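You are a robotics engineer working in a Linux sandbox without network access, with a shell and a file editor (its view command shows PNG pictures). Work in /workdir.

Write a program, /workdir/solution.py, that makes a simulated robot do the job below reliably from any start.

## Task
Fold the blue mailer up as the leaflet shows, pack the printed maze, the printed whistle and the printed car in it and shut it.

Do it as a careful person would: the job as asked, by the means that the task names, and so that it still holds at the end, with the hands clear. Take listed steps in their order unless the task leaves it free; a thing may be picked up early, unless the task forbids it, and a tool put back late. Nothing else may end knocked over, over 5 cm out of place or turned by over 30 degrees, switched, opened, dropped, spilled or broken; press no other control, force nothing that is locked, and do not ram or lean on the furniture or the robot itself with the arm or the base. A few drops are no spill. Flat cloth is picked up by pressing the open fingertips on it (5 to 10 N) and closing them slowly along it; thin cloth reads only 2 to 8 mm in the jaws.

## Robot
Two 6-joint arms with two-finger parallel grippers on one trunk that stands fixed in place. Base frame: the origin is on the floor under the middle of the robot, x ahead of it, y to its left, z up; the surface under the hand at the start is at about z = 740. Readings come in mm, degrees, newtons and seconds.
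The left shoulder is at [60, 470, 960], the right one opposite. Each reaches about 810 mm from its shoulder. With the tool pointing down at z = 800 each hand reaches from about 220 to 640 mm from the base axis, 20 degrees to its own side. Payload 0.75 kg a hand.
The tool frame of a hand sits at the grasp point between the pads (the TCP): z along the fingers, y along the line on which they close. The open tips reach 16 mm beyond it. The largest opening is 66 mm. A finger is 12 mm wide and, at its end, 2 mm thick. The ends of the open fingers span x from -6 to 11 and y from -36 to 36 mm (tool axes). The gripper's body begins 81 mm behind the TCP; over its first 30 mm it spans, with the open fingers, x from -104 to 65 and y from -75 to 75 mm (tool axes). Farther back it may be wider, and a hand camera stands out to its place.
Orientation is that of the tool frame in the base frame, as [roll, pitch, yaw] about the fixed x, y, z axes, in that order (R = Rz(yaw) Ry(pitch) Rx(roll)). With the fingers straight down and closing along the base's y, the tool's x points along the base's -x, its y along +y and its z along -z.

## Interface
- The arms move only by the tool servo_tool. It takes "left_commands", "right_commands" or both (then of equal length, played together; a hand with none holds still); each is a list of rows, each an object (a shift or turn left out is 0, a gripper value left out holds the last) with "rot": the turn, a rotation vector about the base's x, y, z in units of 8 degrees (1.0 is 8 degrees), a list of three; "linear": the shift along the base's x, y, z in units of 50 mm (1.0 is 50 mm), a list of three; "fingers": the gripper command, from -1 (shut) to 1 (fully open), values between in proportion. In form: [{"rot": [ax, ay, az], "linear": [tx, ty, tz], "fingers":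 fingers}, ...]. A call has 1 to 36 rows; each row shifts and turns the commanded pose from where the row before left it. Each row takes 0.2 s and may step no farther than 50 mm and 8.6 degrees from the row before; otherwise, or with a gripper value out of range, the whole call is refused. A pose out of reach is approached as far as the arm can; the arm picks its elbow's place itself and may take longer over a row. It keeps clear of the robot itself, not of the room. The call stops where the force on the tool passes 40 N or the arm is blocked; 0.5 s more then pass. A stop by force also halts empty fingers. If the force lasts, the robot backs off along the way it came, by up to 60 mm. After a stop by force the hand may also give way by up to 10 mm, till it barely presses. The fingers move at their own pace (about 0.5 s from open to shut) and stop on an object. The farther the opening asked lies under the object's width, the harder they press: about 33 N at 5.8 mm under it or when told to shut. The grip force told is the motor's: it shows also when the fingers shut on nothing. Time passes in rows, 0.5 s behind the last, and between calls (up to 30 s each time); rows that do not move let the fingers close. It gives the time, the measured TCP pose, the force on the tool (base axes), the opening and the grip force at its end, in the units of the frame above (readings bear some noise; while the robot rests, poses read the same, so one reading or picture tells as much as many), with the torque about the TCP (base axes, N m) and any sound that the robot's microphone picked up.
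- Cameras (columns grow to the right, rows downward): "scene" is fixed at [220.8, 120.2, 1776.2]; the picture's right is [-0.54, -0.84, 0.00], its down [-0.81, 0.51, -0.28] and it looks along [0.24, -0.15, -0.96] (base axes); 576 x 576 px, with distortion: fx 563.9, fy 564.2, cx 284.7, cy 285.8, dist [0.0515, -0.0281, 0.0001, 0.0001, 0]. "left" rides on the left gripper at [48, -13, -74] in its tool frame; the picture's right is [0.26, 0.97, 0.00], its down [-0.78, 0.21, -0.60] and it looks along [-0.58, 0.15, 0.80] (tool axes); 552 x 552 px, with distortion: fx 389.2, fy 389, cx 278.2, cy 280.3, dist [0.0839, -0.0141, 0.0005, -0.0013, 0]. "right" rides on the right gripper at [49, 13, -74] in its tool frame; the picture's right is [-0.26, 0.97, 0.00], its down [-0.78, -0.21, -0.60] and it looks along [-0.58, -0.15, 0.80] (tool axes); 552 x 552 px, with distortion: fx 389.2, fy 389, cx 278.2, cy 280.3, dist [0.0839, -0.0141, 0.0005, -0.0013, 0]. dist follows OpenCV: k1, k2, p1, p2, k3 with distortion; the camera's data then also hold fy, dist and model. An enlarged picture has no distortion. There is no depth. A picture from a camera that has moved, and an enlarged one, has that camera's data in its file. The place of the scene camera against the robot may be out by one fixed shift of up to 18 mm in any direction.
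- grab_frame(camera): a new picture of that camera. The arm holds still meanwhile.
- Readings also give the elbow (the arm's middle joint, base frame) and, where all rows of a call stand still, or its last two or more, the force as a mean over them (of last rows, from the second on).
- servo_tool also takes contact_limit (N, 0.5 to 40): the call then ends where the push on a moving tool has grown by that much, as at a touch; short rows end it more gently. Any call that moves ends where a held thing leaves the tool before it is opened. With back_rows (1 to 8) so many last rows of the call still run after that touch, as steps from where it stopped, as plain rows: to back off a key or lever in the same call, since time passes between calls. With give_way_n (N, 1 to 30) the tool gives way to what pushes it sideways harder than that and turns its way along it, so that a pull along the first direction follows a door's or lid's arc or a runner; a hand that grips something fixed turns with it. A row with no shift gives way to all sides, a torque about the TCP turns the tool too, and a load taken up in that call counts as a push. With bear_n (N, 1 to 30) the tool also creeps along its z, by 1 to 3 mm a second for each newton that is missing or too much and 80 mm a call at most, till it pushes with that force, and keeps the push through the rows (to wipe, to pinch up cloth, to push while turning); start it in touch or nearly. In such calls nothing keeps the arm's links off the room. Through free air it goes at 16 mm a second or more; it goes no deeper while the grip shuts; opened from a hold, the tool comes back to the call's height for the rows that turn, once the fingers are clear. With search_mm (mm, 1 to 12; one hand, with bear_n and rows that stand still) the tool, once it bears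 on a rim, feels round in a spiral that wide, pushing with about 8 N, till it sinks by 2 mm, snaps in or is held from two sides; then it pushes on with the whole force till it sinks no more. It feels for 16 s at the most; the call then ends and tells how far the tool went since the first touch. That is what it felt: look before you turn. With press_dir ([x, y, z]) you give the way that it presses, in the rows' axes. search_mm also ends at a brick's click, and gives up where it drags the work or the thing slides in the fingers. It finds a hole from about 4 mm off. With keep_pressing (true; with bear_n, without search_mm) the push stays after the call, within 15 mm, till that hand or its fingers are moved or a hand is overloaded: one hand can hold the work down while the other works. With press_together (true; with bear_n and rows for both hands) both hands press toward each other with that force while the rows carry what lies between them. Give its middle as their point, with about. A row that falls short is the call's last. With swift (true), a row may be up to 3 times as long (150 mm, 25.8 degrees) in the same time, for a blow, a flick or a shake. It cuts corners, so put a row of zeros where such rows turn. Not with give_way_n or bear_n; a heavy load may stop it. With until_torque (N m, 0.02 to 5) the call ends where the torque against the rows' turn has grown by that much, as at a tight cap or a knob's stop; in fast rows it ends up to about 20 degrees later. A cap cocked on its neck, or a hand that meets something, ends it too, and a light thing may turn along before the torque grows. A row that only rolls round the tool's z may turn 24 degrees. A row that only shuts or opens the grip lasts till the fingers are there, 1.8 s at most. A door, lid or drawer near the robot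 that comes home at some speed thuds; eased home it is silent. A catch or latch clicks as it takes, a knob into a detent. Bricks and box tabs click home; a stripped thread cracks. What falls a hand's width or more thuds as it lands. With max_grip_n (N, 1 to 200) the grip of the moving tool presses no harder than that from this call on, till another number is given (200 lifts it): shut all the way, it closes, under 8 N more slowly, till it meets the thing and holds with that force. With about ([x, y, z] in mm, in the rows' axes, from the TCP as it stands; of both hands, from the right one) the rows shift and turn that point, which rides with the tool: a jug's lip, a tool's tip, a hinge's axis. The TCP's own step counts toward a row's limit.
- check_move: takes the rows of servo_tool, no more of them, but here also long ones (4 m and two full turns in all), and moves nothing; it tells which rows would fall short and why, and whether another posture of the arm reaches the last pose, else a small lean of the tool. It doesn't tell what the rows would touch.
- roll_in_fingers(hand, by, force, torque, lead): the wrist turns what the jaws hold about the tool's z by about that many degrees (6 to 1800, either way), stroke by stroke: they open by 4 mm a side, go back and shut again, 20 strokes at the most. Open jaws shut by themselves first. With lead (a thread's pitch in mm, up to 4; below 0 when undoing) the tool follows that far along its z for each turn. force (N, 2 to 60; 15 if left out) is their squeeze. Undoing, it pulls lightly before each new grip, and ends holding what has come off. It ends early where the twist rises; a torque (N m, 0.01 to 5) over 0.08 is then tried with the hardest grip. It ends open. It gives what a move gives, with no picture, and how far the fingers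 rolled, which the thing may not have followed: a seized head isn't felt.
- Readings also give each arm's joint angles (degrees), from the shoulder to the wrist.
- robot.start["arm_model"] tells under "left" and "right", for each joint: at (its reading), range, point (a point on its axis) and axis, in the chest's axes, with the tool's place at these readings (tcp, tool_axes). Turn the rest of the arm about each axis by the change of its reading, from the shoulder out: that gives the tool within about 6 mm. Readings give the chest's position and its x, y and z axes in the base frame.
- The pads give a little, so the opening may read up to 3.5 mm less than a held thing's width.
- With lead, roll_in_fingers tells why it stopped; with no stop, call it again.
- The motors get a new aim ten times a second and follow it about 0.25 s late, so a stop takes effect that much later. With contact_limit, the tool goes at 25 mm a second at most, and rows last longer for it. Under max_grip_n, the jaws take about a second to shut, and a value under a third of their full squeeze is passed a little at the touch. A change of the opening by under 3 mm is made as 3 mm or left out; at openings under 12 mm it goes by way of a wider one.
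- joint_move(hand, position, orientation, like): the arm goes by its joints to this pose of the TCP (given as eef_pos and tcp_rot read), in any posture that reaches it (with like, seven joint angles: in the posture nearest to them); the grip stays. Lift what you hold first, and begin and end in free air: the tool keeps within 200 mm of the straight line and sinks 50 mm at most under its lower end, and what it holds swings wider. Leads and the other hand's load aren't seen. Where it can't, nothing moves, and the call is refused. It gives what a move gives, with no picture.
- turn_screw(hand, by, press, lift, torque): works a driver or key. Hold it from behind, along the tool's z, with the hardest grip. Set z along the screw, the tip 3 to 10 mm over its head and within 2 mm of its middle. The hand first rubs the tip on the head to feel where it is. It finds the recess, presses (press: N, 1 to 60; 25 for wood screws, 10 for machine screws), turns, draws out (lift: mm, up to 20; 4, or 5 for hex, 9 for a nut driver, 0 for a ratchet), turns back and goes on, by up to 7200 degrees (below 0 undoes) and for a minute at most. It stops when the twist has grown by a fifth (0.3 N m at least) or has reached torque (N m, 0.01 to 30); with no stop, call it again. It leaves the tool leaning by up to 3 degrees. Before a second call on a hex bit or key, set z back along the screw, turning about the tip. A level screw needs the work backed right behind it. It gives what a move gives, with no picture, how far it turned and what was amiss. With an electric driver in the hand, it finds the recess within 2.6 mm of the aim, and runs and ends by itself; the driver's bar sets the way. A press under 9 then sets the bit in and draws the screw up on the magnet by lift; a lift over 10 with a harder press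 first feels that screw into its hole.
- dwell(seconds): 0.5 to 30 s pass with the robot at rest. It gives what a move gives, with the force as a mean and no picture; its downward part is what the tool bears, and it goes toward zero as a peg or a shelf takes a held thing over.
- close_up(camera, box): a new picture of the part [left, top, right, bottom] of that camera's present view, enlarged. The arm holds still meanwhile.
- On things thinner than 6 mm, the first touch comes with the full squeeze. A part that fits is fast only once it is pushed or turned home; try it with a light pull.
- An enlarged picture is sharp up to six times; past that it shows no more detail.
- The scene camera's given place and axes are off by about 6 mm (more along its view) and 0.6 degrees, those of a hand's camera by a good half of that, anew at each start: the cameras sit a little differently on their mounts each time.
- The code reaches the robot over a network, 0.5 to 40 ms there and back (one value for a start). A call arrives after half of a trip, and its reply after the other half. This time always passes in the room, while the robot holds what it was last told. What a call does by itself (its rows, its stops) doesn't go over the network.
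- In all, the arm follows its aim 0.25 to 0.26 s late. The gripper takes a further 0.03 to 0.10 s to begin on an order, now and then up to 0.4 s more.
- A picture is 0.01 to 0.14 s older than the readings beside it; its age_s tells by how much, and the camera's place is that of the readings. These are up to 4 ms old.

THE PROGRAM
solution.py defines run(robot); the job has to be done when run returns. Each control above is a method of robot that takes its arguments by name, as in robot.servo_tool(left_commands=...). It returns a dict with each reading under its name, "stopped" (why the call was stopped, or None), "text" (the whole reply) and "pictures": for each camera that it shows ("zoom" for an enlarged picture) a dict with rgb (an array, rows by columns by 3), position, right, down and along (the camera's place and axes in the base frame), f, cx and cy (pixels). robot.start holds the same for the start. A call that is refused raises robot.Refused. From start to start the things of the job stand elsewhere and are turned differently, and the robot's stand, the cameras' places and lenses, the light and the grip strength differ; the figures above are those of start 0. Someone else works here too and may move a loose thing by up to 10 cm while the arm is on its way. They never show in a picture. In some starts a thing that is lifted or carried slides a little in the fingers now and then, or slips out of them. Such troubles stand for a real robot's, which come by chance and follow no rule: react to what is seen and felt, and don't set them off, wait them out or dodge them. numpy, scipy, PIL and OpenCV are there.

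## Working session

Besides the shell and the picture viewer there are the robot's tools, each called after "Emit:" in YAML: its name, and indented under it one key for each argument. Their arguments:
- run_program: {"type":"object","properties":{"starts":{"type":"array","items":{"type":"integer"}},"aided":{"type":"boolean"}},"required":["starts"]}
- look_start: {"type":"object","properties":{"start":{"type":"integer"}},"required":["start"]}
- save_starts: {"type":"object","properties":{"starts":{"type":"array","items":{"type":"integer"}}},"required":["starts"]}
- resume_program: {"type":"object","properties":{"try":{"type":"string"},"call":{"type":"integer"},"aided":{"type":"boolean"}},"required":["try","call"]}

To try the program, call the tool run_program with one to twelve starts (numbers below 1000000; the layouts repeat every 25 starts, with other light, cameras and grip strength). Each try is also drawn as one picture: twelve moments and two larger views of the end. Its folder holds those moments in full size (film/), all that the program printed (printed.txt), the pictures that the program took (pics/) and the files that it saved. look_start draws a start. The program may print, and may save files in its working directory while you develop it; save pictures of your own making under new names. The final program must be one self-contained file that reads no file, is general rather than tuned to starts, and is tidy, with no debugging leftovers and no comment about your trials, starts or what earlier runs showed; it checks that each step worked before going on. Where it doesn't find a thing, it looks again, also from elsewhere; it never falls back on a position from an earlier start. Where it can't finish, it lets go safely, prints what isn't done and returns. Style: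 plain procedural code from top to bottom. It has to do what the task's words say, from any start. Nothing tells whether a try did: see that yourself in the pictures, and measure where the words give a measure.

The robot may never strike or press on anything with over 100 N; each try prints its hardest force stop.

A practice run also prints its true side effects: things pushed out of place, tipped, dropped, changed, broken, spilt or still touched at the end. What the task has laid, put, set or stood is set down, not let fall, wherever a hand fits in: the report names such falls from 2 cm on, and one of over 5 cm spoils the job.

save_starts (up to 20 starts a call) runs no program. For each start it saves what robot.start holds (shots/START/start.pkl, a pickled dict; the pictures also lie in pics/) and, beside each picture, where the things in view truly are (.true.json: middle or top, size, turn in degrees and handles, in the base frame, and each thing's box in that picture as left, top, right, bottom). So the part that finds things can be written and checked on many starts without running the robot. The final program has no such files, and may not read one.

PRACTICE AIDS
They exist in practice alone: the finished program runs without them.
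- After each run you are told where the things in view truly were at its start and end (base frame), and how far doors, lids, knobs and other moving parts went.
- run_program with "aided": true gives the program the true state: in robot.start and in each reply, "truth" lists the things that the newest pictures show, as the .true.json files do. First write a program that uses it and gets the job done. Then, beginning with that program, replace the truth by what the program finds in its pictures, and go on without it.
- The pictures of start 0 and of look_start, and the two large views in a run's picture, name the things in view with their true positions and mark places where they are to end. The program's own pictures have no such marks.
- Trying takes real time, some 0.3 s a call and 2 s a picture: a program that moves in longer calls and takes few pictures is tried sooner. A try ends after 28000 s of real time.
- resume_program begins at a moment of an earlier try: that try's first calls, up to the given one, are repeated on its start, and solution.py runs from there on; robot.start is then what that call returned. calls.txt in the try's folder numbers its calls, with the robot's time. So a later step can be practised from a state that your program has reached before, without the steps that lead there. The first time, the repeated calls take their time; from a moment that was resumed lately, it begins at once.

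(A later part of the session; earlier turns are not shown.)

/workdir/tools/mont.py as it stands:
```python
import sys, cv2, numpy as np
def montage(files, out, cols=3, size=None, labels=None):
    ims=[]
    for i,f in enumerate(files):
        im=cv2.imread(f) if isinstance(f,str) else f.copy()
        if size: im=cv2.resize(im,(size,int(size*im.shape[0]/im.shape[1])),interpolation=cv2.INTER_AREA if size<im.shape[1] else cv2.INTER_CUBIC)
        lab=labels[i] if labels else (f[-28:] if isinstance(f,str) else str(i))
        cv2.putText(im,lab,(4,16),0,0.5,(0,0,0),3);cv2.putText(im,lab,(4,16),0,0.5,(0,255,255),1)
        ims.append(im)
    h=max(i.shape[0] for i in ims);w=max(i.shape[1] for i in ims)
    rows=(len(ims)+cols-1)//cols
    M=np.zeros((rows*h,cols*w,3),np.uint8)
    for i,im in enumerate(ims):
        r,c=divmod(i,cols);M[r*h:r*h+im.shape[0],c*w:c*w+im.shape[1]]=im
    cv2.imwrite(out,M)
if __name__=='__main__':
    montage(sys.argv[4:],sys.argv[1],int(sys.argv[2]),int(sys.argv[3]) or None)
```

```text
truly, at the end (base frame, mm): blue mailer middle [394.0, -10.0, 741.0], turned -90.0 degrees; printed maze middle [410.0, -7.0, 751.0], turned 179.0 degrees; blue mailer inside top [398.0, -10.0, 743.0], turned -90.0 degrees; printed whistle middle [414.0, 42.0, 751.0], turned -18.0 degrees; printed car middle [410.0, -63.0, 752.0], turned -179.0 degrees; transfer tape middle [285.0, 230.0, 750.0], turned -99.0 degrees; blue mailer right wall top middle [395.0, -100.0, 806.0], turned to 91.0 degrees (shut 90.0, open 0.0); blue mailer right outer wall middle [395.0, -104.0, 774.0], turned to 89.6 degrees (shut 90.0, open 0.0); blue mailer right inner wall middle [395.0, -97.0, 774.0], turned to 88.4 degrees (shut 90.0, open 0.0); blue mailer right lid wing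 middle [395.0, -88.0, 780.0], turned to 99.0 degrees (shut 90.0, open 0.0); blue mailer left wall top middle [394.0, 80.0, 806.0], turned to 92.5 degrees (shut 90.0, open 0.0); blue mailer left outer wall middle [394.0, 83.0, 774.0], turned to 89.6 degrees (shut 90.0, open 0.0); blue mailer left front ear middle [361.0, 80.0, 773.0], turned to 89.5 degrees (shut 90.0, open 0.0); blue mailer left inner wall middle [394.0, 76.0, 774.0], turned to 86.9 degrees (shut 90.0, open 0.0); blue mailer left lid wing middle [395.0, 69.0, 780.0], turned to 96.7 degrees (shut 90.0, open 0.0); blue mailer lid middle [395.0, -10.0, 804.0], turned to 91.2 degrees (shut 90.0, open 0.0)
truly, parts that move: blue mailer front wall turns from 90 (shut) to 0 (open) degrees: 0 at the start, 0 to 149.2 on the way, 89.3 at the end; blue mailer right outer wall turns from 90 (shut) to 0 (open) degrees: -0 at the start, -0.1 to 90.4 on the way, 89.6 at the end; blue mailer right front ear turns from 90 (shut) to 0 (open) degrees: -0 at the start, -31.6 to 148.9 on the way, 89.5 at the end; blue mailer right wall top turns from 90 (shut) to 0 (open) degrees: 0 at the start, 0 to 99.4 on the way, 91 at the end; blue mailer back wall turns from 90 (shut) to 0 (open) degrees: -0 at the start, -0.1 to 139.6 on the way, 91.1 at the end; blue mailer right back ear turns from 90 (shut) to 0 (open) degrees: 0 at the start, -23.7 to 154.6 on the way, 89.5 at the end; blue mailer right inner wall turns from 90 (shut) to 0 (open) degrees: 0 at the start, -0.1 to 109.7 on the way, 88.4 at the end; blue mailer left inner wall turns from 90 (shut) to 0 (open) degrees: 0 at the start, 0 to 109.8 on the way, 86.9 at the end
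The mailer is folded, packed and shut.

start 48295: the program ran to its end; ended at 1609 s after 686 calls; force stops 0; side effects: none; picture: runs/112_start48295/film.png
truly, at the start (base frame, mm): blue mailer middle [309.0, -36.0, 741.0], turned -117.0 degrees; printed maze middle [335.0, 259.0, 748.0], turned -142.0 degrees; blue mailer inside top [312.0, -38.0, 743.0], turned -117.0 degrees; printed whistle middle [612.0, 132.0, 748.0], turned -71.0 degrees; printed car middle [461.0, 242.0, 749.0], turned -177.0 degrees; blue mailer front wall middle [227.0, 5.0, 741.0], turned to 0.0 degrees (shut 90.0, open 0.0); blue mailer right outer wall middle [252.0, -149.0, 741.0], turned to -0.0 degrees (shut 90.0, open 0.0); blue mailer back wall middle [391.0, -78.0, 741.0], turned to -0.0 degrees (shut 90.0, open 0.0); blue mailer right front ear middle [176.0, -99.0, 741.0], turned to -0.0 degrees (shut 90.0, open 0.0); blue mailer right wall top middle [236.0, -181.0, 741.0], turned to 0.0 degrees (shut 90.0, open 0.0); blue mailer right back ear middle [337.0, -181.0, 741.0], turned to 0.0 degrees (shut 90.0, open 0.0); blue mailer left outer wall middle [366.0, 76.0, 741.0], turned to -0.0 degrees (shut 90.0, open 0.0); blue mailer right inner wall middle [220.0, -212.0, 741.0], turned to 0.0 degrees (shut 90.0, open 0.0); blue mailer left front ear middle [281.0, 108.0, 741.0], turned to -0.0 degrees (shut 90.0, open 0.0); blue mailer left back ear middle [442.0, 27.0, 741.0], turned to 0.0 degrees (shut 90.0, open 0.0); blue mailer left wall top middle [382.0, 108.0, 741.0], turned to 0.0 degrees (shut 90.0, open 0.0)
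truly, at the end (base frame, mm): blue mailer middle [390.0, -12.0, 741.0], turned -88.0 degrees; printed maze middle [406.0, -9.0, 751.0], turned 179.0 degrees; blue mailer inside top [394.0, -12.0, 743.0], turned -88.0 degrees; printed whistle middle [406.0, 40.0, 751.0], turned -17.0 degrees; printed car middle [406.0, -69.0, 752.0], turned 180.0 degrees; transfer tape middle [235.0, 280.0, 750.0], turned -99.0 degrees; blue mailer right wall top middle [393.0, -102.0, 806.0], turned to 90.9 degrees (shut 90.0, open 0.0); blue mailer right outer wall middle [393.0, -105.0, 774.0], turned to 89.6 degrees (shut 90.0, open 0.0); blue mailer right inner wall middle [393.0, -98.0, 774.0], turned to 88.5 degrees (shut 90.0, open 0.0); blue mailer right lid wing middle [394.0, -92.0, 780.0], turned to 92.6 degrees (shut 90.0, open 0.0); blue mailer right back ear middle [425.0, -101.0, 772.0], turned to 89.5 degrees (shut 90.0, open 0.0); blue mailer left wall top middle [387.0, 78.0, 807.0], turned to 89.3 degrees (shut 90.0, open 0.0); blue mailer left outer wall middle [387.0, 82.0, 774.0], turned to 89.6 degrees (shut 90.0, open 0.0); blue mailer left front ear middle [354.0, 77.0, 773.0], turned to 89.5 degrees (shut 90.0, open 0.0); blue mailer left inner wall middle [387.0, 75.0, 775.0], turned to 90.1 degrees (shut 90.0, open 0.0); blue mailer left lid wing middle [388.0, 65.0, 781.0], turned to 103.1 degrees (shut 90.0, open 0.0)
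truly, parts that move: blue mailer front wall turns from 90 (shut) to 0 (open) degrees: 0 at the start, 0 to 148.6 on the way, 89.3 at the end; blue mailer right outer wall turns from 90 (shut) to 0 (open) degrees: -0 at the start, -0.1 to 90.4 on the way, 89.6 at the end; blue mailer back wall turns from 90 (shut) to 0 (open) degrees: -0 at the start, -0.1 to 139.9 on the way, 91 at the end; blue mailer right front ear turns from 90 (shut) to 0 (open) degrees: -0 at the start, -28.8 to 157 on the way, 89.5 at the end; blue mailer right wall top turns from 90 (shut) to 0 (open) degrees: 0 at the start, 0 to 98.4 on the way, 90.9 at the end; blue mailer right back ear turns from 90 (shut) to 0 (open) degrees: 0 at the start, -26.3 to 142.9 on the way, 89.5 at the end; blue mailer left outer wall turns from 90 (shut) to 0 (open) degrees: -0 at the start, -0.2 to 90.4 on the way, 89.6 at the end; blue mailer right inner wall turns from 90 (shut) to 0 (open) degrees: 0 at the start, -0.1 to 110 on the way, 88.5 at the end
The mailer is folded, packed and shut.

start 49346: the program ran to its end; ended at 1499 s after 653 calls; force stops 0; side effects: none; picture: runs/112_start49346/film.png
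truly, at the start (base frame, mm): blue mailer middle [345.0, -199.0, 741.0], turned -68.0 degrees; printed maze middle [426.0, 280.0, 748.0], turned -150.0 degrees; blue mailer inside top [349.0, -198.0, 743.0], turned -68.0 degrees; printed whistle middle [535.0, 118.0, 748.0], turned -75.0 degrees; printed car middle [519.0, 197.0, 749.0], turned 172.0 degrees; transfer tape middle [285.0, 230.0, 750.0], turned -99.0 degrees; blue mailer left inner wall middle [272.0, -16.0, 741.0], turned to 0.0 degrees (shut 90.0, open 0.0); blue mailer left wall top middle [285.0, -49.0, 741.0], turned to 0.0 degrees (shut 90.0, open 0.0); blue mailer left back ear middle [386.0, -58.0, 741.0], turned to 0.0 degrees (shut 90.0, open 0.0); blue mailer left outer wall middle [298.0, -82.0, 741.0], turned to -0.0 degrees (shut 90.0, open 0.0); blue mailer left lid wing middle [475.0, -33.0, 741.0], turned to 0.0 degrees (shut 90.0, open 0.0); blue mailer back wall middle [430.0, -165.0, 741.0], turned to -0.0 degrees (shut 90.0, open 0.0); blue mailer left front ear middle [218.0, -125.0, 741.0], turned to -0.0 degrees (shut 90.0, open 0.0); blue mailer front wall middle [260.0, -233.0, 741.0], turned to 0.0 degrees (shut 90.0, open 0.0); blue mailer right outer wall middle [391.0, -316.0, 741.0], turned to -0.0 degrees (shut 90.0, open 0.0); blue mailer lid middle [514.0, -132.0, 741.0], turned to -0.0 degrees (shut 90.0, open 0.0)
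truly, at the end (base frame, mm): blue mailer middle [401.0, -16.0, 741.0], turned -89.0 degrees; printed maze middle [419.0, -14.0, 751.0], turned 180.0 degrees; blue mailer inside top [405.0, -16.0, 743.0], turned -89.0 degrees; printed whistle middle [410.0, 44.0, 751.0], turned 163.0 degrees; printed car middle [416.0, -69.0, 752.0], turned -178.0 degrees; transfer tape middle [285.0, 230.0, 750.0], turned -99.0 degrees; blue mailer right wall top middle [403.0, -106.0, 806.0], turned to 92.2 degrees (shut 90.0, open 0.0); blue mailer right outer wall middle [403.0, -109.0, 774.0], turned to 89.6 degrees (shut 90.0, open 0.0); blue mailer right inner wall middle [403.0, -102.0, 774.0], turned to 87.2 degrees (shut 90.0, open 0.0); blue mailer right lid wing middle [404.0, -93.0, 780.0], turned to 100.9 degrees (shut 90.0, open 0.0); blue mailer left wall top middle [399.0, 74.0, 807.0], turned to 87.2 degrees (shut 90.0, open 0.0); blue mailer left outer wall middle [399.0, 78.0, 774.0], turned to 89.6 degrees (shut 90.0, open 0.0); blue mailer left front ear middle [366.0, 73.0, 773.0], turned to 89.5 degrees (shut 90.0, open 0.0); blue mailer left inner wall middle [399.0, 70.0, 775.0], turned to 92.2 degrees (shut 90.0, open 0.0); blue mailer left lid wing middle [400.0, 62.0, 780.0], turned to 98.8 degrees (shut 90.0, open 0.0); blue mailer lid middle [401.0, -16.0, 804.0], turned to 91.5 degrees (shut 90.0, open 0.0)
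truly, parts that move: blue mailer left inner wall turns from 90 (shut) to 0 (open) degrees: 0 at the start, 0 to 109.9 on the way, 92.2 at the end; blue mailer left wall top turns from 90 (shut) to 0 (open) degrees: 0 at the start, -0.4 to 99.3 on the way, 87.2 at the end; blue mailer left back ear turns from 90 (shut) to 0 (open) degrees: 0 at the start, -24.8 to 156.5 on the way, 90 at the end; blue mailer left outer wall turns from 90 (shut) to 0 (open) degrees: -0 at the start, -0.2 to 90.4 on the way, 89.6 at the end; blue mailer left lid wing turns from 90 (shut) to 0 (open) degrees: 0 at the start, 0 to 165.1 on the way, 98.8 at the end; blue mailer back wall turns from 90 (shut) to 0 (open) degrees: -0 at the start, -0.1 to 139.6 on the way, 90.8 at the end; blue mailer left front ear turns from 90 (shut) to 0 (open) degrees: -0 at the start, -33 to 149.5 on the way, 89.5 at the end; blue mailer front wall turns from 90 (shut) to 0 (open) degrees: 0 at the start, 0 to 149.6 on the way, 89.4 at the end
The mailer is folded, packed and shut.

start 50397: the program ran to its end; ended at 1552 s after 661 calls; force stops 0; side effects: none; picture: runs/112_start50397/film.png
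truly, at the start (base frame, mm): blue mailer middle [337.0, -72.0, 741.0], turned -121.0 degrees; printed maze middle [371.0, 252.0, 748.0], turned 164.0 degrees; blue mailer inside top [341.0, -74.0, 743.0], turned -121.0 degrees; printed whistle middle [568.0, 46.0, 748.0], turned -62.0 degrees; printed car middle [549.0, 184.0, 749.0], turned -132.0 degrees; blue mailer right outer wall middle [272.0, -180.0, 741.0], turned to -0.0 degrees (shut 90.0, open 0.0); blue mailer back wall middle [416.0, -120.0, 741.0], turned to -0.0 degrees (shut 90.0, open 0.0); blue mailer right back ear middle [355.0, -218.0, 741.0], turned to 0.0 degrees (shut 90.0, open 0.0); blue mailer right wall top middle [254.0, -211.0, 741.0], turned to 0.0 degrees (shut 90.0, open 0.0); blue mailer front wall middle [259.0, -25.0, 741.0], turned to 0.0 degrees (shut 90.0, open 0.0); blue mailer right front ear middle [200.0, -126.0, 741.0], turned to -0.0 degrees (shut 90.0, open 0.0); blue mailer right inner wall middle [236.0, -241.0, 741.0], turned to 0.0 degrees (shut 90.0, open 0.0); blue mailer lid middle [493.0, -166.0, 741.0], turned to -0.0 degrees (shut 90.0, open 0.0); blue mailer right lid wing middle [439.0, -257.0, 741.0], turned to 0.0 degrees (shut 90.0, open 0.0); blue mailer left outer wall middle [402.0, 36.0, 741.0], turned to -0.0 degrees (shut 90.0, open 0.0); blue mailer left back ear middle [474.0, -19.0, 741.0], turned to 0.0 degrees (shut 90.0, open 0.0)
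truly, at the end (base frame, mm): blue mailer middle [394.0, -18.0, 741.0], turned -91.0 degrees; printed maze middle [411.0, -17.0, 751.0], turned 178.0 degrees; blue mailer inside top [398.0, -18.0, 743.0], turned -91.0 degrees; printed whistle middle [415.0, 32.0, 751.0], turned -18.0 degrees; printed car middle [410.0, -72.0, 752.0], turned 180.0 degrees; transfer tape middle [285.0, 230.0, 750.0], turned -99.0 degrees; blue mailer right wall top middle [392.0, -108.0, 806.0], turned to 91.6 degrees (shut 90.0, open 0.0); blue mailer right outer wall middle [392.0, -111.0, 774.0], turned to 89.6 degrees (shut 90.0, open 0.0); blue mailer right inner wall middle [392.0, -104.0, 774.0], turned to 87.8 degrees (shut 90.0, open 0.0); blue mailer right lid wing middle [393.0, -97.0, 780.0], turned to 96.9 degrees (shut 90.0, open 0.0); blue mailer left wall top middle [395.0, 72.0, 807.0], turned to 88.7 degrees (shut 90.0, open 0.0); blue mailer left outer wall middle [395.0, 76.0, 774.0], turned to 89.6 degrees (shut 90.0, open 0.0); blue mailer left front ear middle [362.0, 73.0, 773.0], turned to 89.7 degrees (shut 90.0, open 0.0); blue mailer left inner wall middle [395.0, 68.0, 775.0], turned to 90.7 degrees (shut 90.0, open 0.0); blue mailer left lid wing middle [396.0, 61.0, 780.0], turned to 97.4 degrees (shut 90.0, open 0.0); blue mailer lid middle [394.0, -18.0, 804.0], turned to 91.1 degrees (shut 90.0, open 0.0)
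truly, parts that move: blue mailer right outer wall turns from 90 (shut) to 0 (open) degrees: -0 at the start, -0.1 to 90.4 on the way, 89.6 at the end; blue mailer back wall turns from 90 (shut) to 0 (open) degrees: -0 at the start, -0.1 to 139.4 on the way, 91.2 at the end; blue mailer right back ear turns from 90 (shut) to 0 (open) degrees: 0 at the start, -21.4 to 154.2 on the way, 89.5 at the end; blue mailer right wall top turns from 90 (shut) to 0 (open) degrees: 0 at the start, 0 to 99.4 on the way, 91.6 at the end; blue mailer front wall turns from 90 (shut) to 0 (open) degrees: 0 at the start, 0 to 148.1 on the way, 89.2 at the end; blue mailer right front ear turns from 90 (shut) to 0 (open) degrees: -0 at the start, -27.8 to 146.8 on the way, 89.5 at the end; blue mailer right inner wall turns from 90 (shut) to 0 (open) degrees: 0 at the start, -0.1 to 109.7 on the way, 87.8 at the end; blue mailer lid turns from 90 (shut) to 0 (open) degrees: -0 at the start, -4.2 to 91.2 on the way, 91.1 at the end
The mailer is folded, packed and shut.

start 51448: the program ran to its end; ended at 1562 s after 669 calls; force stops 0; side effects: none; picture: runs/112_start51448/film.png
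truly, at the start (base frame, mm): blue mailer middle [344.0, -55.0, 741.0], turned -123.0 degrees; printed maze middle [358.0, 212.0, 748.0], turned -176.0 degrees; blue mailer inside top [348.0, -57.0, 743.0], turned -123.0 degrees; printed whistle middle [579.0, 118.0, 748.0], turned -101.0 degrees; printed car middle [450.0, 233.0, 749.0], turned -173.0 degrees; blue mailer back wall middle [421.0, -105.0, 741.0], turned to -0.0 degrees (shut 90.0, open 0.0); blue mailer front wall middle [268.0, -5.0, 741.0], turned to 0.0 degrees (shut 90.0, open 0.0); blue mailer right outer wall middle [275.0, -160.0, 741.0], turned to -0.0 degrees (shut 90.0, open 0.0); blue mailer left outer wall middle [414.0, 50.0, 741.0], turned to -0.0 degrees (shut 90.0, open 0.0); blue mailer right back ear middle [355.0, -202.0, 741.0], turned to 0.0 degrees (shut 90.0, open 0.0); blue mailer right front ear middle [205.0, -102.0, 741.0], turned to -0.0 degrees (shut 90.0, open 0.0); blue mailer left back ear middle [483.0, -8.0, 741.0], turned to 0.0 degrees (shut 90.0, open 0.0); blue mailer right wall top middle [255.0, -190.0, 741.0], turned to 0.0 degrees (shut 90.0, open 0.0); blue mailer left front ear middle [333.0, 92.0, 741.0], turned to -0.0 degrees (shut 90.0, open 0.0); blue mailer left wall top middle [433.0, 80.0, 741.0], turned to 0.0 degrees (shut 90.0, open 0.0); blue mailer lid middle [496.0, -155.0, 741.0], turned to -0.0 degrees (shut 90.0, open 0.0)
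truly, at the end (base frame, mm): blue mailer middle [389.0, -16.0, 741.0], turned -90.0 degrees; printed maze middle [403.0, -15.0, 751.0], turned 179.0 degrees; blue mailer inside top [393.0, -16.0, 743.0], turned -90.0 degrees; printed whistle middle [402.0, 43.0, 751.0], turned 165.0 degrees; printed car middle [405.0, -69.0, 752.0], turned -179.0 degrees; transfer tape middle [285.0, 230.0, 750.0], turned -99.0 degrees; blue mailer right wall top middle [389.0, -107.0, 806.0], turned to 91.5 degrees (shut 90.0, open 0.0); blue mailer right outer wall middle [389.0, -110.0, 774.0], turned to 89.6 degrees (shut 90.0, open 0.0); blue mailer right inner wall middle [389.0, -103.0, 774.0], turned to 87.8 degrees (shut 90.0, open 0.0); blue mailer right lid wing middle [390.0, -95.0, 780.0], turned to 97.6 degrees (shut 90.0, open 0.0); blue mailer left wall top middle [390.0, 74.0, 806.0], turned to 92.5 degrees (shut 90.0, open 0.0); blue mailer left outer wall middle [390.0, 77.0, 774.0], turned to 89.6 degrees (shut 90.0, open 0.0); blue mailer left inner wall middle [390.0, 70.0, 774.0], turned to 86.9 degrees (shut 90.0, open 0.0); blue mailer left lid wing middle [390.0, 63.0, 780.0], turned to 96.1 degrees (shut 90.0, open 0.0); blue mailer lid middle [390.0, -16.0, 804.0], turned to 91.2 degrees (shut 90.0, open 0.0); blue mailer front wall middle [330.0, -16.0, 774.0], turned to 89.3 degrees (shut 90.0, open 0.0)
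truly, parts that move: blue mailer back wall turns from 90 (shut) to 0 (open) degrees: -0 at the start, -0.1 to 139.4 on the way, 91.1 at the end; blue mailer front wall turns from 90 (shut) to 0 (open) degrees: 0 at the start, 0 to 148.6 on the way, 89.3 at the end; blue mailer right outer wall turns from 90 (shut) to 0 (open) degrees: -0 at the start, -0.1 to 90.4 on the way, 89.6 at the end; blue mailer left outer wall turns from 90 (shut) to 0 (open) degrees: -0 at the start, -0.2 to 90.4 on the way, 89.6 at the end; blue mailer right back ear turns from 90 (shut) to 0 (open) degrees: 0 at the start, -22.6 to 152.5 on the way, 89.5 at the end; blue mailer right front ear turns from 90 (shut) to 0 (open) degrees: -0 at the start, -28.8 to 149.5 on the way, 89.5 at the end; blue mailer left back ear turns from 90 (shut) to 0 (open) degrees: 0 at the start, -22.6 to 150.6 on the way, 89.5 at the end; blue mailer right wall top turns from 90 (shut) to 0 (open) degrees: 0 at the start, 0 to 99.6 on the way, 91.5 at the end
The mailer is folded, packed and shut.

start 52499: the program ran to its end; ended at 1388 s after 623 calls; force stops 6, the hardest at 44 N; side effects: none; picture: runs/112_start52499/film.png
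truly, at the start (base frame, mm): blue mailer middle [328.0, -103.0, 741.0], turned -77.0 degrees; printed maze middle [382.0, 198.0, 748.0], turned -179.0 degrees; blue mailer inside top [331.0, -103.0, 743.0], turned -77.0 degrees; printed whistle middle [546.0, 121.0, 748.0], turned -108.0 degrees; printed car middle [480.0, 216.0, 749.0], turned 171.0 degrees; transfer tape middle [285.0, 230.0, 750.0], turned -99.0 degrees; blue mailer front wall middle [239.0, -124.0, 741.0], turned to 0.0 degrees (shut 90.0, open 0.0); blue mailer right outer wall middle [356.0, -226.0, 741.0], turned to -0.0 degrees (shut 90.0, open 0.0); blue mailer left inner wall middle [283.0, 88.0, 741.0], turned to 0.0 degrees (shut 90.0, open 0.0); blue mailer back wall middle [417.0, -83.0, 741.0], turned to -0.0 degrees (shut 90.0, open 0.0); blue mailer right front ear middle [266.0, -237.0, 741.0], turned to -0.0 degrees (shut 90.0, open 0.0); blue mailer right wall top middle [364.0, -261.0, 741.0], turned to 0.0 degrees (shut 90.0, open 0.0); blue mailer left wall top middle [291.0, 54.0, 741.0], turned to 0.0 degrees (shut 90.0, open 0.0); blue mailer right back ear middle [442.0, -196.0, 741.0], turned to 0.0 degrees (shut 90.0, open 0.0); blue mailer left outer wall middle [299.0, 19.0, 741.0], turned to -0.0 degrees (shut 90.0, open 0.0); blue mailer right inner wall middle [372.0, -295.0, 741.0], turned to 0.0 degrees (shut 90.0, open 0.0)
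truly, at the end (base frame, mm): blue mailer middle [403.0, -124.0, 741.0], turned -93.0 degrees; printed maze middle [538.0, 349.0, 748.0], turned -154.0 degrees; blue mailer inside top [407.0, -124.0, 743.0], turned -93.0 degrees; printed whistle middle [395.0, 340.0, 748.0], turned -25.0 degrees; printed car middle [459.0, 351.0, 749.0], turned -155.0 degrees; blue mailer right lid wing middle [474.0, -234.0, 863.0], turned to -0.5 degrees (shut 90.0, open 0.0); blue mailer right inner wall middle [394.0, -321.0, 742.0], turned to -0.1 degrees (shut 90.0, open 0.0); blue mailer right wall top middle [396.0, -286.0, 742.0], turned to 0.1 degrees (shut 90.0, open 0.0); blue mailer right front ear middle [365.0, -212.0, 774.0], turned to 90.9 degrees (shut 90.0, open 0.0); blue mailer right back ear middle [436.0, -216.0, 776.0], turned to 90.2 degrees (shut 90.0, open 0.0); blue mailer right outer wall middle [398.0, -250.0, 742.0], turned to 0.5 degrees (shut 90.0, open 0.0); transfer tape middle [285.0, 230.0, 750.0], turned -99.0 degrees; blue mailer tuck flap middle [490.0, -128.0, 948.0], turned to 0.1 degrees (shut 90.0, open 0.0); blue mailer lid middle [479.0, -128.0, 863.0], turned to 0.1 degrees (shut 90.0, open 0.0); blue mailer front wall middle [343.0, -121.0, 774.0], turned to 87.4 degrees (shut 90.0, open 0.0); blue mailer back wall middle [467.0, -127.0, 774.0], turned to 82.3 degrees (shut 90.0, open 0.0)
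truly, parts that move: blue mailer front wall turns from 90 (shut) to 0 (open) degrees: 0 at the start, 0 to 149.5 on the way, 87.4 at the end; blue mailer right outer wall turns from 90 (shut) to 0 (open) degrees: -0 at the start, -0.1 to 4.2 on the way, 0.5 at the end; blue mailer left inner wall turns from 90 (shut) to 0 (open) degrees: 0 at the start, -41.5 to 36.1 on the way, -7.3 at the end; blue mailer back wall turns from 90 (shut) to 0 (open) degrees: -0 at the start, -0.1 to 141 on the way, 82.3 at the end; blue mailer right front ear turns from 90 (shut) to 0 (open) degrees: -0 at the start, -32.8 to 153.6 on the way, 90.9 at the end; blue mailer right wall top turns from 90 (shut) to 0 (open) degrees: 0 at the start, -0.1 to 0.8 on the way, 0.1 at the end; blue mailer left wall top turns from 90 (shut) to 0 (open) degrees: 0 at the start, -140 to 13.9 on the way, -85 at the end; blue mailer right back ear turns from 90 (shut) to 0 (open) degrees: 0 at the start, -42.4 to 152.2 on the way, 90.2 at the end
Stopped because the tabs of the left side did not click home. Not done: roll the left side in, roll the right side in, pack the toys, fold the flaps of the lid, shut the lid

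start 53550: the program ran to its end; ended at 1527 s after 640 calls; force stops 0; side effects: none; picture: runs/112_start53550/film.png
truly, at the start (base frame, mm): blue mailer middle [324.0, -118.0, 741.0], turned -102.0 degrees; printed maze middle [542.0, 275.0, 748.0], turned 166.0 degrees; blue mailer inside top [328.0, -119.0, 743.0], turned -102.0 degrees; printed whistle middle [515.0, 180.0, 748.0], turned -104.0 degrees; printed car middle [430.0, 184.0, 749.0], turned -164.0 degrees; transfer tape middle [285.0, 230.0, 750.0], turned -99.0 degrees; blue mailer left inner wall middle [365.0, 75.0, 741.0], turned to 0.0 degrees (shut 90.0, open 0.0); blue mailer left wall top middle [358.0, 40.0, 741.0], turned to 0.0 degrees (shut 90.0, open 0.0); blue mailer front wall middle [234.0, -99.0, 741.0], turned to 0.0 degrees (shut 90.0, open 0.0); blue mailer left front ear middle [260.0, 14.0, 741.0], turned to -0.0 degrees (shut 90.0, open 0.0); blue mailer left outer wall middle [350.0, 5.0, 741.0], turned to -0.0 degrees (shut 90.0, open 0.0); blue mailer back wall middle [413.0, -137.0, 741.0], turned to -0.0 degrees (shut 90.0, open 0.0); blue mailer right front ear middle [211.0, -213.0, 741.0], turned to -0.0 degrees (shut 90.0, open 0.0); blue mailer left back ear middle [436.0, -24.0, 741.0], turned to 0.0 degrees (shut 90.0, open 0.0); blue mailer right outer wall middle [297.0, -241.0, 741.0], turned to -0.0 degrees (shut 90.0, open 0.0); blue mailer right wall top middle [290.0, -276.0, 741.0], turned to 0.0 degrees (shut 90.0, open 0.0)
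truly, at the end (base frame, mm): blue mailer middle [383.0, -7.0, 741.0], turned -93.0 degrees; printed maze middle [397.0, -3.0, 751.0], turned 176.0 degrees; blue mailer inside top [387.0, -7.0, 743.0], turned -93.0 degrees; printed whistle middle [387.0, 54.0, 751.0], turned 158.0 degrees; printed car middle [403.0, -61.0, 752.0], turned 180.0 degrees; transfer tape middle [285.0, 230.0, 750.0], turned -99.0 degrees; blue mailer right wall top middle [378.0, -97.0, 806.0], turned to 91.4 degrees (shut 90.0, open 0.0); blue mailer right outer wall middle [378.0, -100.0, 774.0], turned to 89.6 degrees (shut 90.0, open 0.0); blue mailer right inner wall middle [378.0, -93.0, 774.0], turned to 88.0 degrees (shut 90.0, open 0.0); blue mailer right lid wing middle [379.0, -86.0, 780.0], turned to 97.1 degrees (shut 90.0, open 0.0); blue mailer left wall top middle [387.0, 83.0, 807.0], turned to 87.7 degrees (shut 90.0, open 0.0); blue mailer left outer wall middle [387.0, 86.0, 774.0], turned to 89.6 degrees (shut 90.0, open 0.0); blue mailer left front ear middle [354.0, 85.0, 773.0], turned to 89.6 degrees (shut 90.0, open 0.0); blue mailer left inner wall middle [387.0, 79.0, 775.0], turned to 91.7 degrees (shut 90.0, open 0.0); blue mailer left lid wing middle [387.0, 73.0, 780.0], turned to 94.5 degrees (shut 90.0, open 0.0); blue mailer lid middle [383.0, -7.0, 804.0], turned to 91.2 degrees (shut 90.0, open 0.0)
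truly, parts that move: blue mailer left inner wall turns from 90 (shut) to 0 (open) degrees: 0 at the start, 0 to 109.8 on the way, 91.7 at the end; blue mailer left wall top turns from 90 (shut) to 0 (open) degrees: 0 at the start, -0.4 to 98.5 on the way, 87.7 at the end; blue mailer front wall turns from 90 (shut) to 0 (open) degrees: 0 at the start, 0 to 149.2 on the way, 89.3 at the end; blue mailer left front ear turns from 90 (shut) to 0 (open) degrees: -0 at the start, -31.2 to 153.9 on the way, 89.6 at the end; blue mailer left outer wall turns from 90 (shut) to 0 (open) degrees: -0 at the start, -0.2 to 90.4 on the way, 89.6 at the end; blue mailer back wall turns from 90 (shut) to 0 (open) degrees: -0 at the start, -0.1 to 140.1 on the way, 91.1 at the end; blue mailer right front ear turns from 90 (shut) to 0 (open) degrees: -0 at the start, -31.2 to 150.9 on the way, 89.5 at the end; blue mailer left back ear turns from 90 (shut) to 0 (open) degrees: 0 at the start, -27.4 to 149.4 on the way, 90 at the end
The mailer is folded, packed and shut.
```

```bash
cd /workdir; R=runs/112_start52499; ls $R/pics | grep png | sed 's/.png//' | tr '\n' ' ' | sed 's/_left/l/g;s/_right/r/g'; echo; awk 'NR>=330' $R/calls.txt | awk '{printf "%s:%d%s ", $1,$2,substr($4,1,1)}' | cut -c1-2500; echo; sed -n '/^def pry_side/,/^def fold_tuck/p' src/4_fold.py
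```

```text
000l 000r 000_scene 003_scene 005l 008l 010l 013l 015l 019l 024l 028l 032r 035r 037r 040r 042r 045r 047r 051r 054_scene 057l 059l 074l 077l 093l 095l 110l 114r 116r 135r 137r 149r 151r 163r 166r 178r 180r 192r 194r 215r 217r 228r 230r 236r 238r 249r 251r 259r 261r 273r 275r 290r 292r 303r 305r 317r 319r 328r 331r 342r 344r 355r 358r 367r 369r 378r 380r 391l 393l 403l 405l 407l 409l 418l 421l 429l 431l 437l 439l 451l 453l 463l 467l 483l 485l 495r 497r 506l 508l 524l 527l 537l 539l 541l 544l 562l 564l 573r 575r 584l 586l 611l 613l 635l 637l 647l 649l 658l 660l 677l 679l 
330:763s 331:767s 332:767g 333:768s 334:768g 335:772s 336:775s 337:778s 338:779s 339:780s 340:781s 341:782s 342:783s 343:784s 344:788s 345:788g 346:792s 347:792g 348:798s 349:800s 350:808s 351:823d 352:826s 353:828s 354:836s 355:836s 356:836g 357:838s 358:838g 359:842s 360:842g 361:844s 362:844g 363:850s 364:852s 365:859s 366:874d 367:877s 368:879s 369:883s 370:883g 371:891s 372:894s 373:894g 374:903s 375:904s 376:906s 377:908s 378:910s 379:914s 380:914g 381:916s 382:916g 383:920s 384:922s 385:923s 386:925s 387:928s 388:928g 389:930s 390:930g 391:932s 392:933s 393:935s 394:935s 395:937s 396:940s 397:947d 398:948s 399:950s 400:952s 401:952g 402:954s 403:954g 404:957s 405:958s 406:964s 407:967s 408:969s 409:985d 410:987s 411:988s 412:993s 413:993g 414:1001s 415:1004s 416:1004g 417:1006s 418:1008s 419:1015s 420:1017s 421:1018s 422:1019s 423:1020s 424:1021s 425:1024s 426:1030s 427:1031j 428:1034s 429:1037s 430:1038j 431:1042s 432:1042g 433:1044s 434:1044g 435:1047s 436:1050s 437:1052s 438:1054s 439:1055s 440:1057s 441:1058s 442:1060s 443:1060g 444:1062s 445:1062g 446:1066s 447:1067s 448:1068s 449:1069s 450:1070s 451:1071s 452:1072s 453:1074s 454:1074g 455:1076s 456:1076g 457:1080s 458:1083s 459:1086s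 460:1087s 461:1088s 462:1089s 463:1090s 464:1091s 465:1094s 466:1100s 467:1101j 468:1104s 469:1107s 470:1108j 471:1111s 472:1111g 473:1112s 474:1112g 475:1116s 476:1119s 477:1119s 478:1121s 479:1122s 480:1123s 481:1124s 482:1125s 483:1127s 484:1127g 485:1129s 486:1129g 487:1135s 488:1135g 489:1143s 490:1146s 491:1146g 492:1154s 493:1156s 494:1158s 495:1161s 496:1162s 497:1163s 498:1164s 499:1166s 500:1167s 501:1169s 502:1175s 503:1176j 504:1178s 505:1181s 506:1182j 507:1186s 508:1186g 509:1189s 510:1189g 511:1192s 512:1195s 513:1197s 514:1198s 515:1200s 516:1201s 517:1203s 518:1205s 519:1205g 520:1206s 521:1206g 522:1210s 523:1211s 524:1213s 525:1214s 526:1215s 527:1216s 528:1217s 529:1219s 530:1219g 531:1221s 532:1221g 533:1225s 534:1227s 535:1232s 536:1232s 537:1233s 538:1234s 539:1236s 540:1237s 541:1238s 542:1241s 543:1242s 544:1243s 545:1244s 546:1245s 547:1246s 548:1247s 549:1248s 550:1249s 551:1250s 552:1251s 553:1252s 554:1254s 555:1261s 556:1261g 557:1263s 558:1263g 559:1269s 560:1271s 561:1272s 562:1273s 563:1274s 564:1275s 565:1276s 566:1278s 567:1279s 568:1282s 569:1283s 570:1284s 571:1285s 572:1287s 573:1294s 574:1295j 575:1297s 576:1300s 577:1301j 578:1304s 579:1304g 580:1307s 581:1307g 582:1311s 583:1314s 584:1314s 585:1316s 586:1317s 587:1318s 588:

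def pry_side(hand):
    hold(OTHER[hand], 'tray')
    pry(hand, hand + ' inner', (-18, WALL_W + 65.2, 0), V, 70.9, (8, 0, 180), 36, 9)


def lift_side(hand):
    """Slide the lower finger under the raised inner wall to the outer wall, and bend that half way up."""
    hold(OTHER[hand], 'tray')

    def hook(w, z, slope=35):
        return finger_at(at(hand, (-10, WALL_W + w, z), (90 - slope, 0, 180)), -Z)

    def lifting(angle):
        return hook(57 * cos(angle) + 2.5 * sin(angle), CARD / 2 + 57 * sin(angle) - 2.5 * cos(angle),
                    np.interp(angle, [18, 90], [35, 50]))

    fly(hand, hook(170, 45, 45), OPEN)
    go(hand, [hook(155, 12)], 8)
    go(hand, [hook(w, z) for w, z in ((142, 7), (125, 6), (95, 8), (80, 10), (68, 14), (58, 18))], 4)
    for first, last in ((20, 55), (55, 90)):
        inward = in_base(hand, (0, -sin((first + last) / 2), cos((first + last) / 2)))
        go(hand, [lifting(angle) for angle in sweep(first, last, 5)], 6, push=2 * inward)
    dwell(15)
    go(hand, [lifting(angle) for angle in sweep(90, 48, 6)], 8)
    go(hand, [back(lifting(48), 90)])
    S.angles[hand + ' outer'] = 50


def roll_side(hand):
    """Push the side up and curl its inner wall over the ears with the inner finger, then pinch the double wall."""
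    hold(OTHER[hand], 'tray')
    inward = in_base(hand, -V)

    def inner_finger(w, z, out, width=OPEN):
        yaw = -np.interp(w, [0, 70], [0, 19])
        return finger_at(at(hand, (-10, WALL_W + w, z), (out, 0, yaw)), inward, width)

    def curling(angle, radius, offset=0):
        return offset - 3 - radius * sin(angle), 66.7 + radius * cos(angle)

    def astride(angle):
        out, yaw, below = (np.interp(angle, [50, 90], ends) for ends in ([27, 8], [-28, 0], [7, 18]))
        place = (-10, WALL_W + HEIGHT * cos(angle) + 3, HEIGHT * sin(angle) - below)
        return finger_at(at(hand, place, (out, 0, yaw)), -inward, 54)

    if S.angles[hand + ' top'] > 30:  # curled once already: take it between the fingers where it has sprung back to
        start = S.angles[hand + ' outer'] - 7
        fly(hand, back(astride(start), 80), 54)
        go(hand, [astride(start)], 10)
        go(hand, [astride(angle) for angle in sweep(start, 90, 5)], 6)
    else:
        fly(hand, inner_finger(105, 130, 8), OPEN)
        go(hand, [inner_finger(100, 88, 10)], 12)
        raising = [inner_finger(w, z, 12) for w, z in ((78, 86), (50, 87), (25, 88), (0, 88))]
        curl = [inner_finger(*curling(angle, radius), 12 - angle / 22)  # near the upper crease, so that it gives first
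                for angle, radius in ((20, 22), (40, 22), (60, 22), (75, 24), (90, 34))]
        go(hand, raising + curl, 5)
    S.angles.update({hand + ' outer': 52, hand + ' top': 54, hand + ' inner': 35})  # as it would spring back
    way_out(hand, over_side(hand))
    for angle, width in ((105, 56), (120, 50), (135, 42), (150, 32)):
        go(hand, [inner_finger(*curling(angle, 48, -2), 8, width)], 4, width)
    if any(pinch_side(hand, force) for force in (13, 13, 18, 10)):
        S.angles.update({hand + ' outer': 90, hand + ' top': 82, hand + ' inner': 98})
        seat_tabs(hand)
    else:
        stay(hand, 3, jaws=OPEN, max_grip_n=200)
        go(hand, [over_side(hand)])


def over_side(hand):
    return at(hand, (-10, 90, 127), (0, 0, 0))


def pinch_side(hand, force):
    """Pinch the double wall lightly and draw the hand up: that lifts the tabs over the floor to their slots."""
    def pinching(width, z):
        return at(hand, (-10, 90 - (width - 9) / 2, z), (width / 6, 0, 0))

    go(hand, [pinching(30, 15)], 5, 30)
    go(hand, [pinching(22, 15)] * 3, 5, 0, max_grip_n=force)
    go(hand, [pinching(19, 21), pinching(9, 34)], 2)
    stay(hand)
    return opening(hand) < 12


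def seat_tabs(hand):
    """Push the pinching fingers down the double wall: that draws the tabs into their slots."""
    way_out(hand, over_side(hand))
    settle(hand, Z)
    clicks = S.clicks
    for grip, force in ((22, 20), (30, 25)):
        if S.clicks < clicks + 2:
            stay(hand, 3, jaws=0, max_grip_n=grip)
            go(hand, [up(S.goal[hand], -3)], 2, push=-8 * Z)
            bear(hand, force)
            settle(hand, Z)
    stay(hand)
    stay(hand, 3, jaws=33, max_grip_n=200)
    go(hand, [over_side(hand)])


def latch_side(hand):
    """Press the back of a finger on the top of a double wall so that its tabs go right home."""
    hold(OTHER[hand], 'tray')
    if S.goes[hand, 'latch']:  # pressing alone has not done it
        fly(hand, over_side(hand), 33)
        go(hand, [at(hand, (-10, 90, 30), (1.5, 0, 0))], 12)
        seat_tabs(hand)
    tips = at(hand, (-10, 76, HEIGHT + 6), (61, 5, 5))
    fly(hand, up(tips, 45), 0)
    bear_down(hand, tips, 18)
    S.goes[hand, 'latch'] += 1
    retreat(hand)


def fold_tuck():
```

View /workdir/runs/112_start52499/film.png

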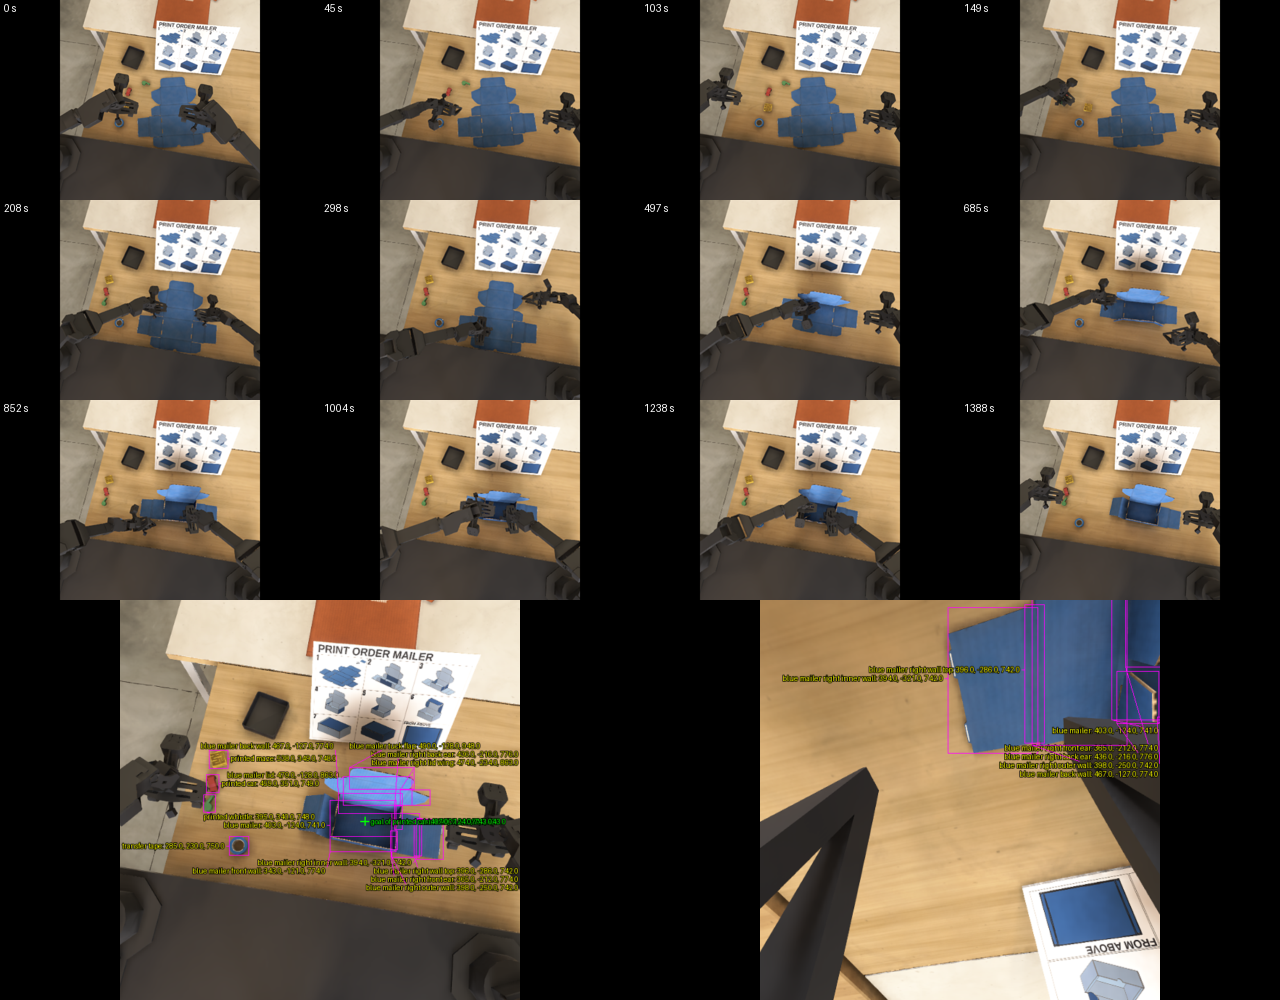

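```bash
cd /workdir && P=runs/112_start52499/pics; python3 tools/mont.py view/m.png 4 400 $P/437_left.png $P/439_left.png $P/451_left.png $P/453_left.png $P/463_left.png $P/467_left.png $P/483_left.png $P/485_left.png $P/506_left.png $P/508_left.png $P/524_left.png $P/527_left.png; cat runs/112_start52499/calls.txt | sed -n '404,432p' | tr '\n' ';'
```

```text
404 957.4 s servo_tool;405 958.7 s servo_tool;406 964.8 s servo_tool;407 967.3 s servo_tool;408 969.6 s servo_tool;409 985.1 s dwell;410 987.2 s servo_tool;411 988.9 s servo_tool;412 993.5 s servo_tool;413 993.6 s grab_frame;414 1001.3 s servo_tool;415 1004.2 s servo_tool;416 1004.3 s grab_frame;417 1006.8 s servo_tool;418 1008.1 s servo_tool;419 1015.5 s servo_tool;420 1017.2 s servo_tool;421 1018.3 s servo_tool;422 1019.4 s servo_tool;423 1020.5 s servo_tool;424 1021.6 s servo_tool;425 1024.0 s servo_tool;426 1030.3 s servo_tool;427 1031.1 s joint_move;428 1034.2 s servo_tool;429 1037.7 s servo_tool;430 1038.4 s joint_move;431 1042.0 s servo_tool;432 1042.0 s grab_frame;
```

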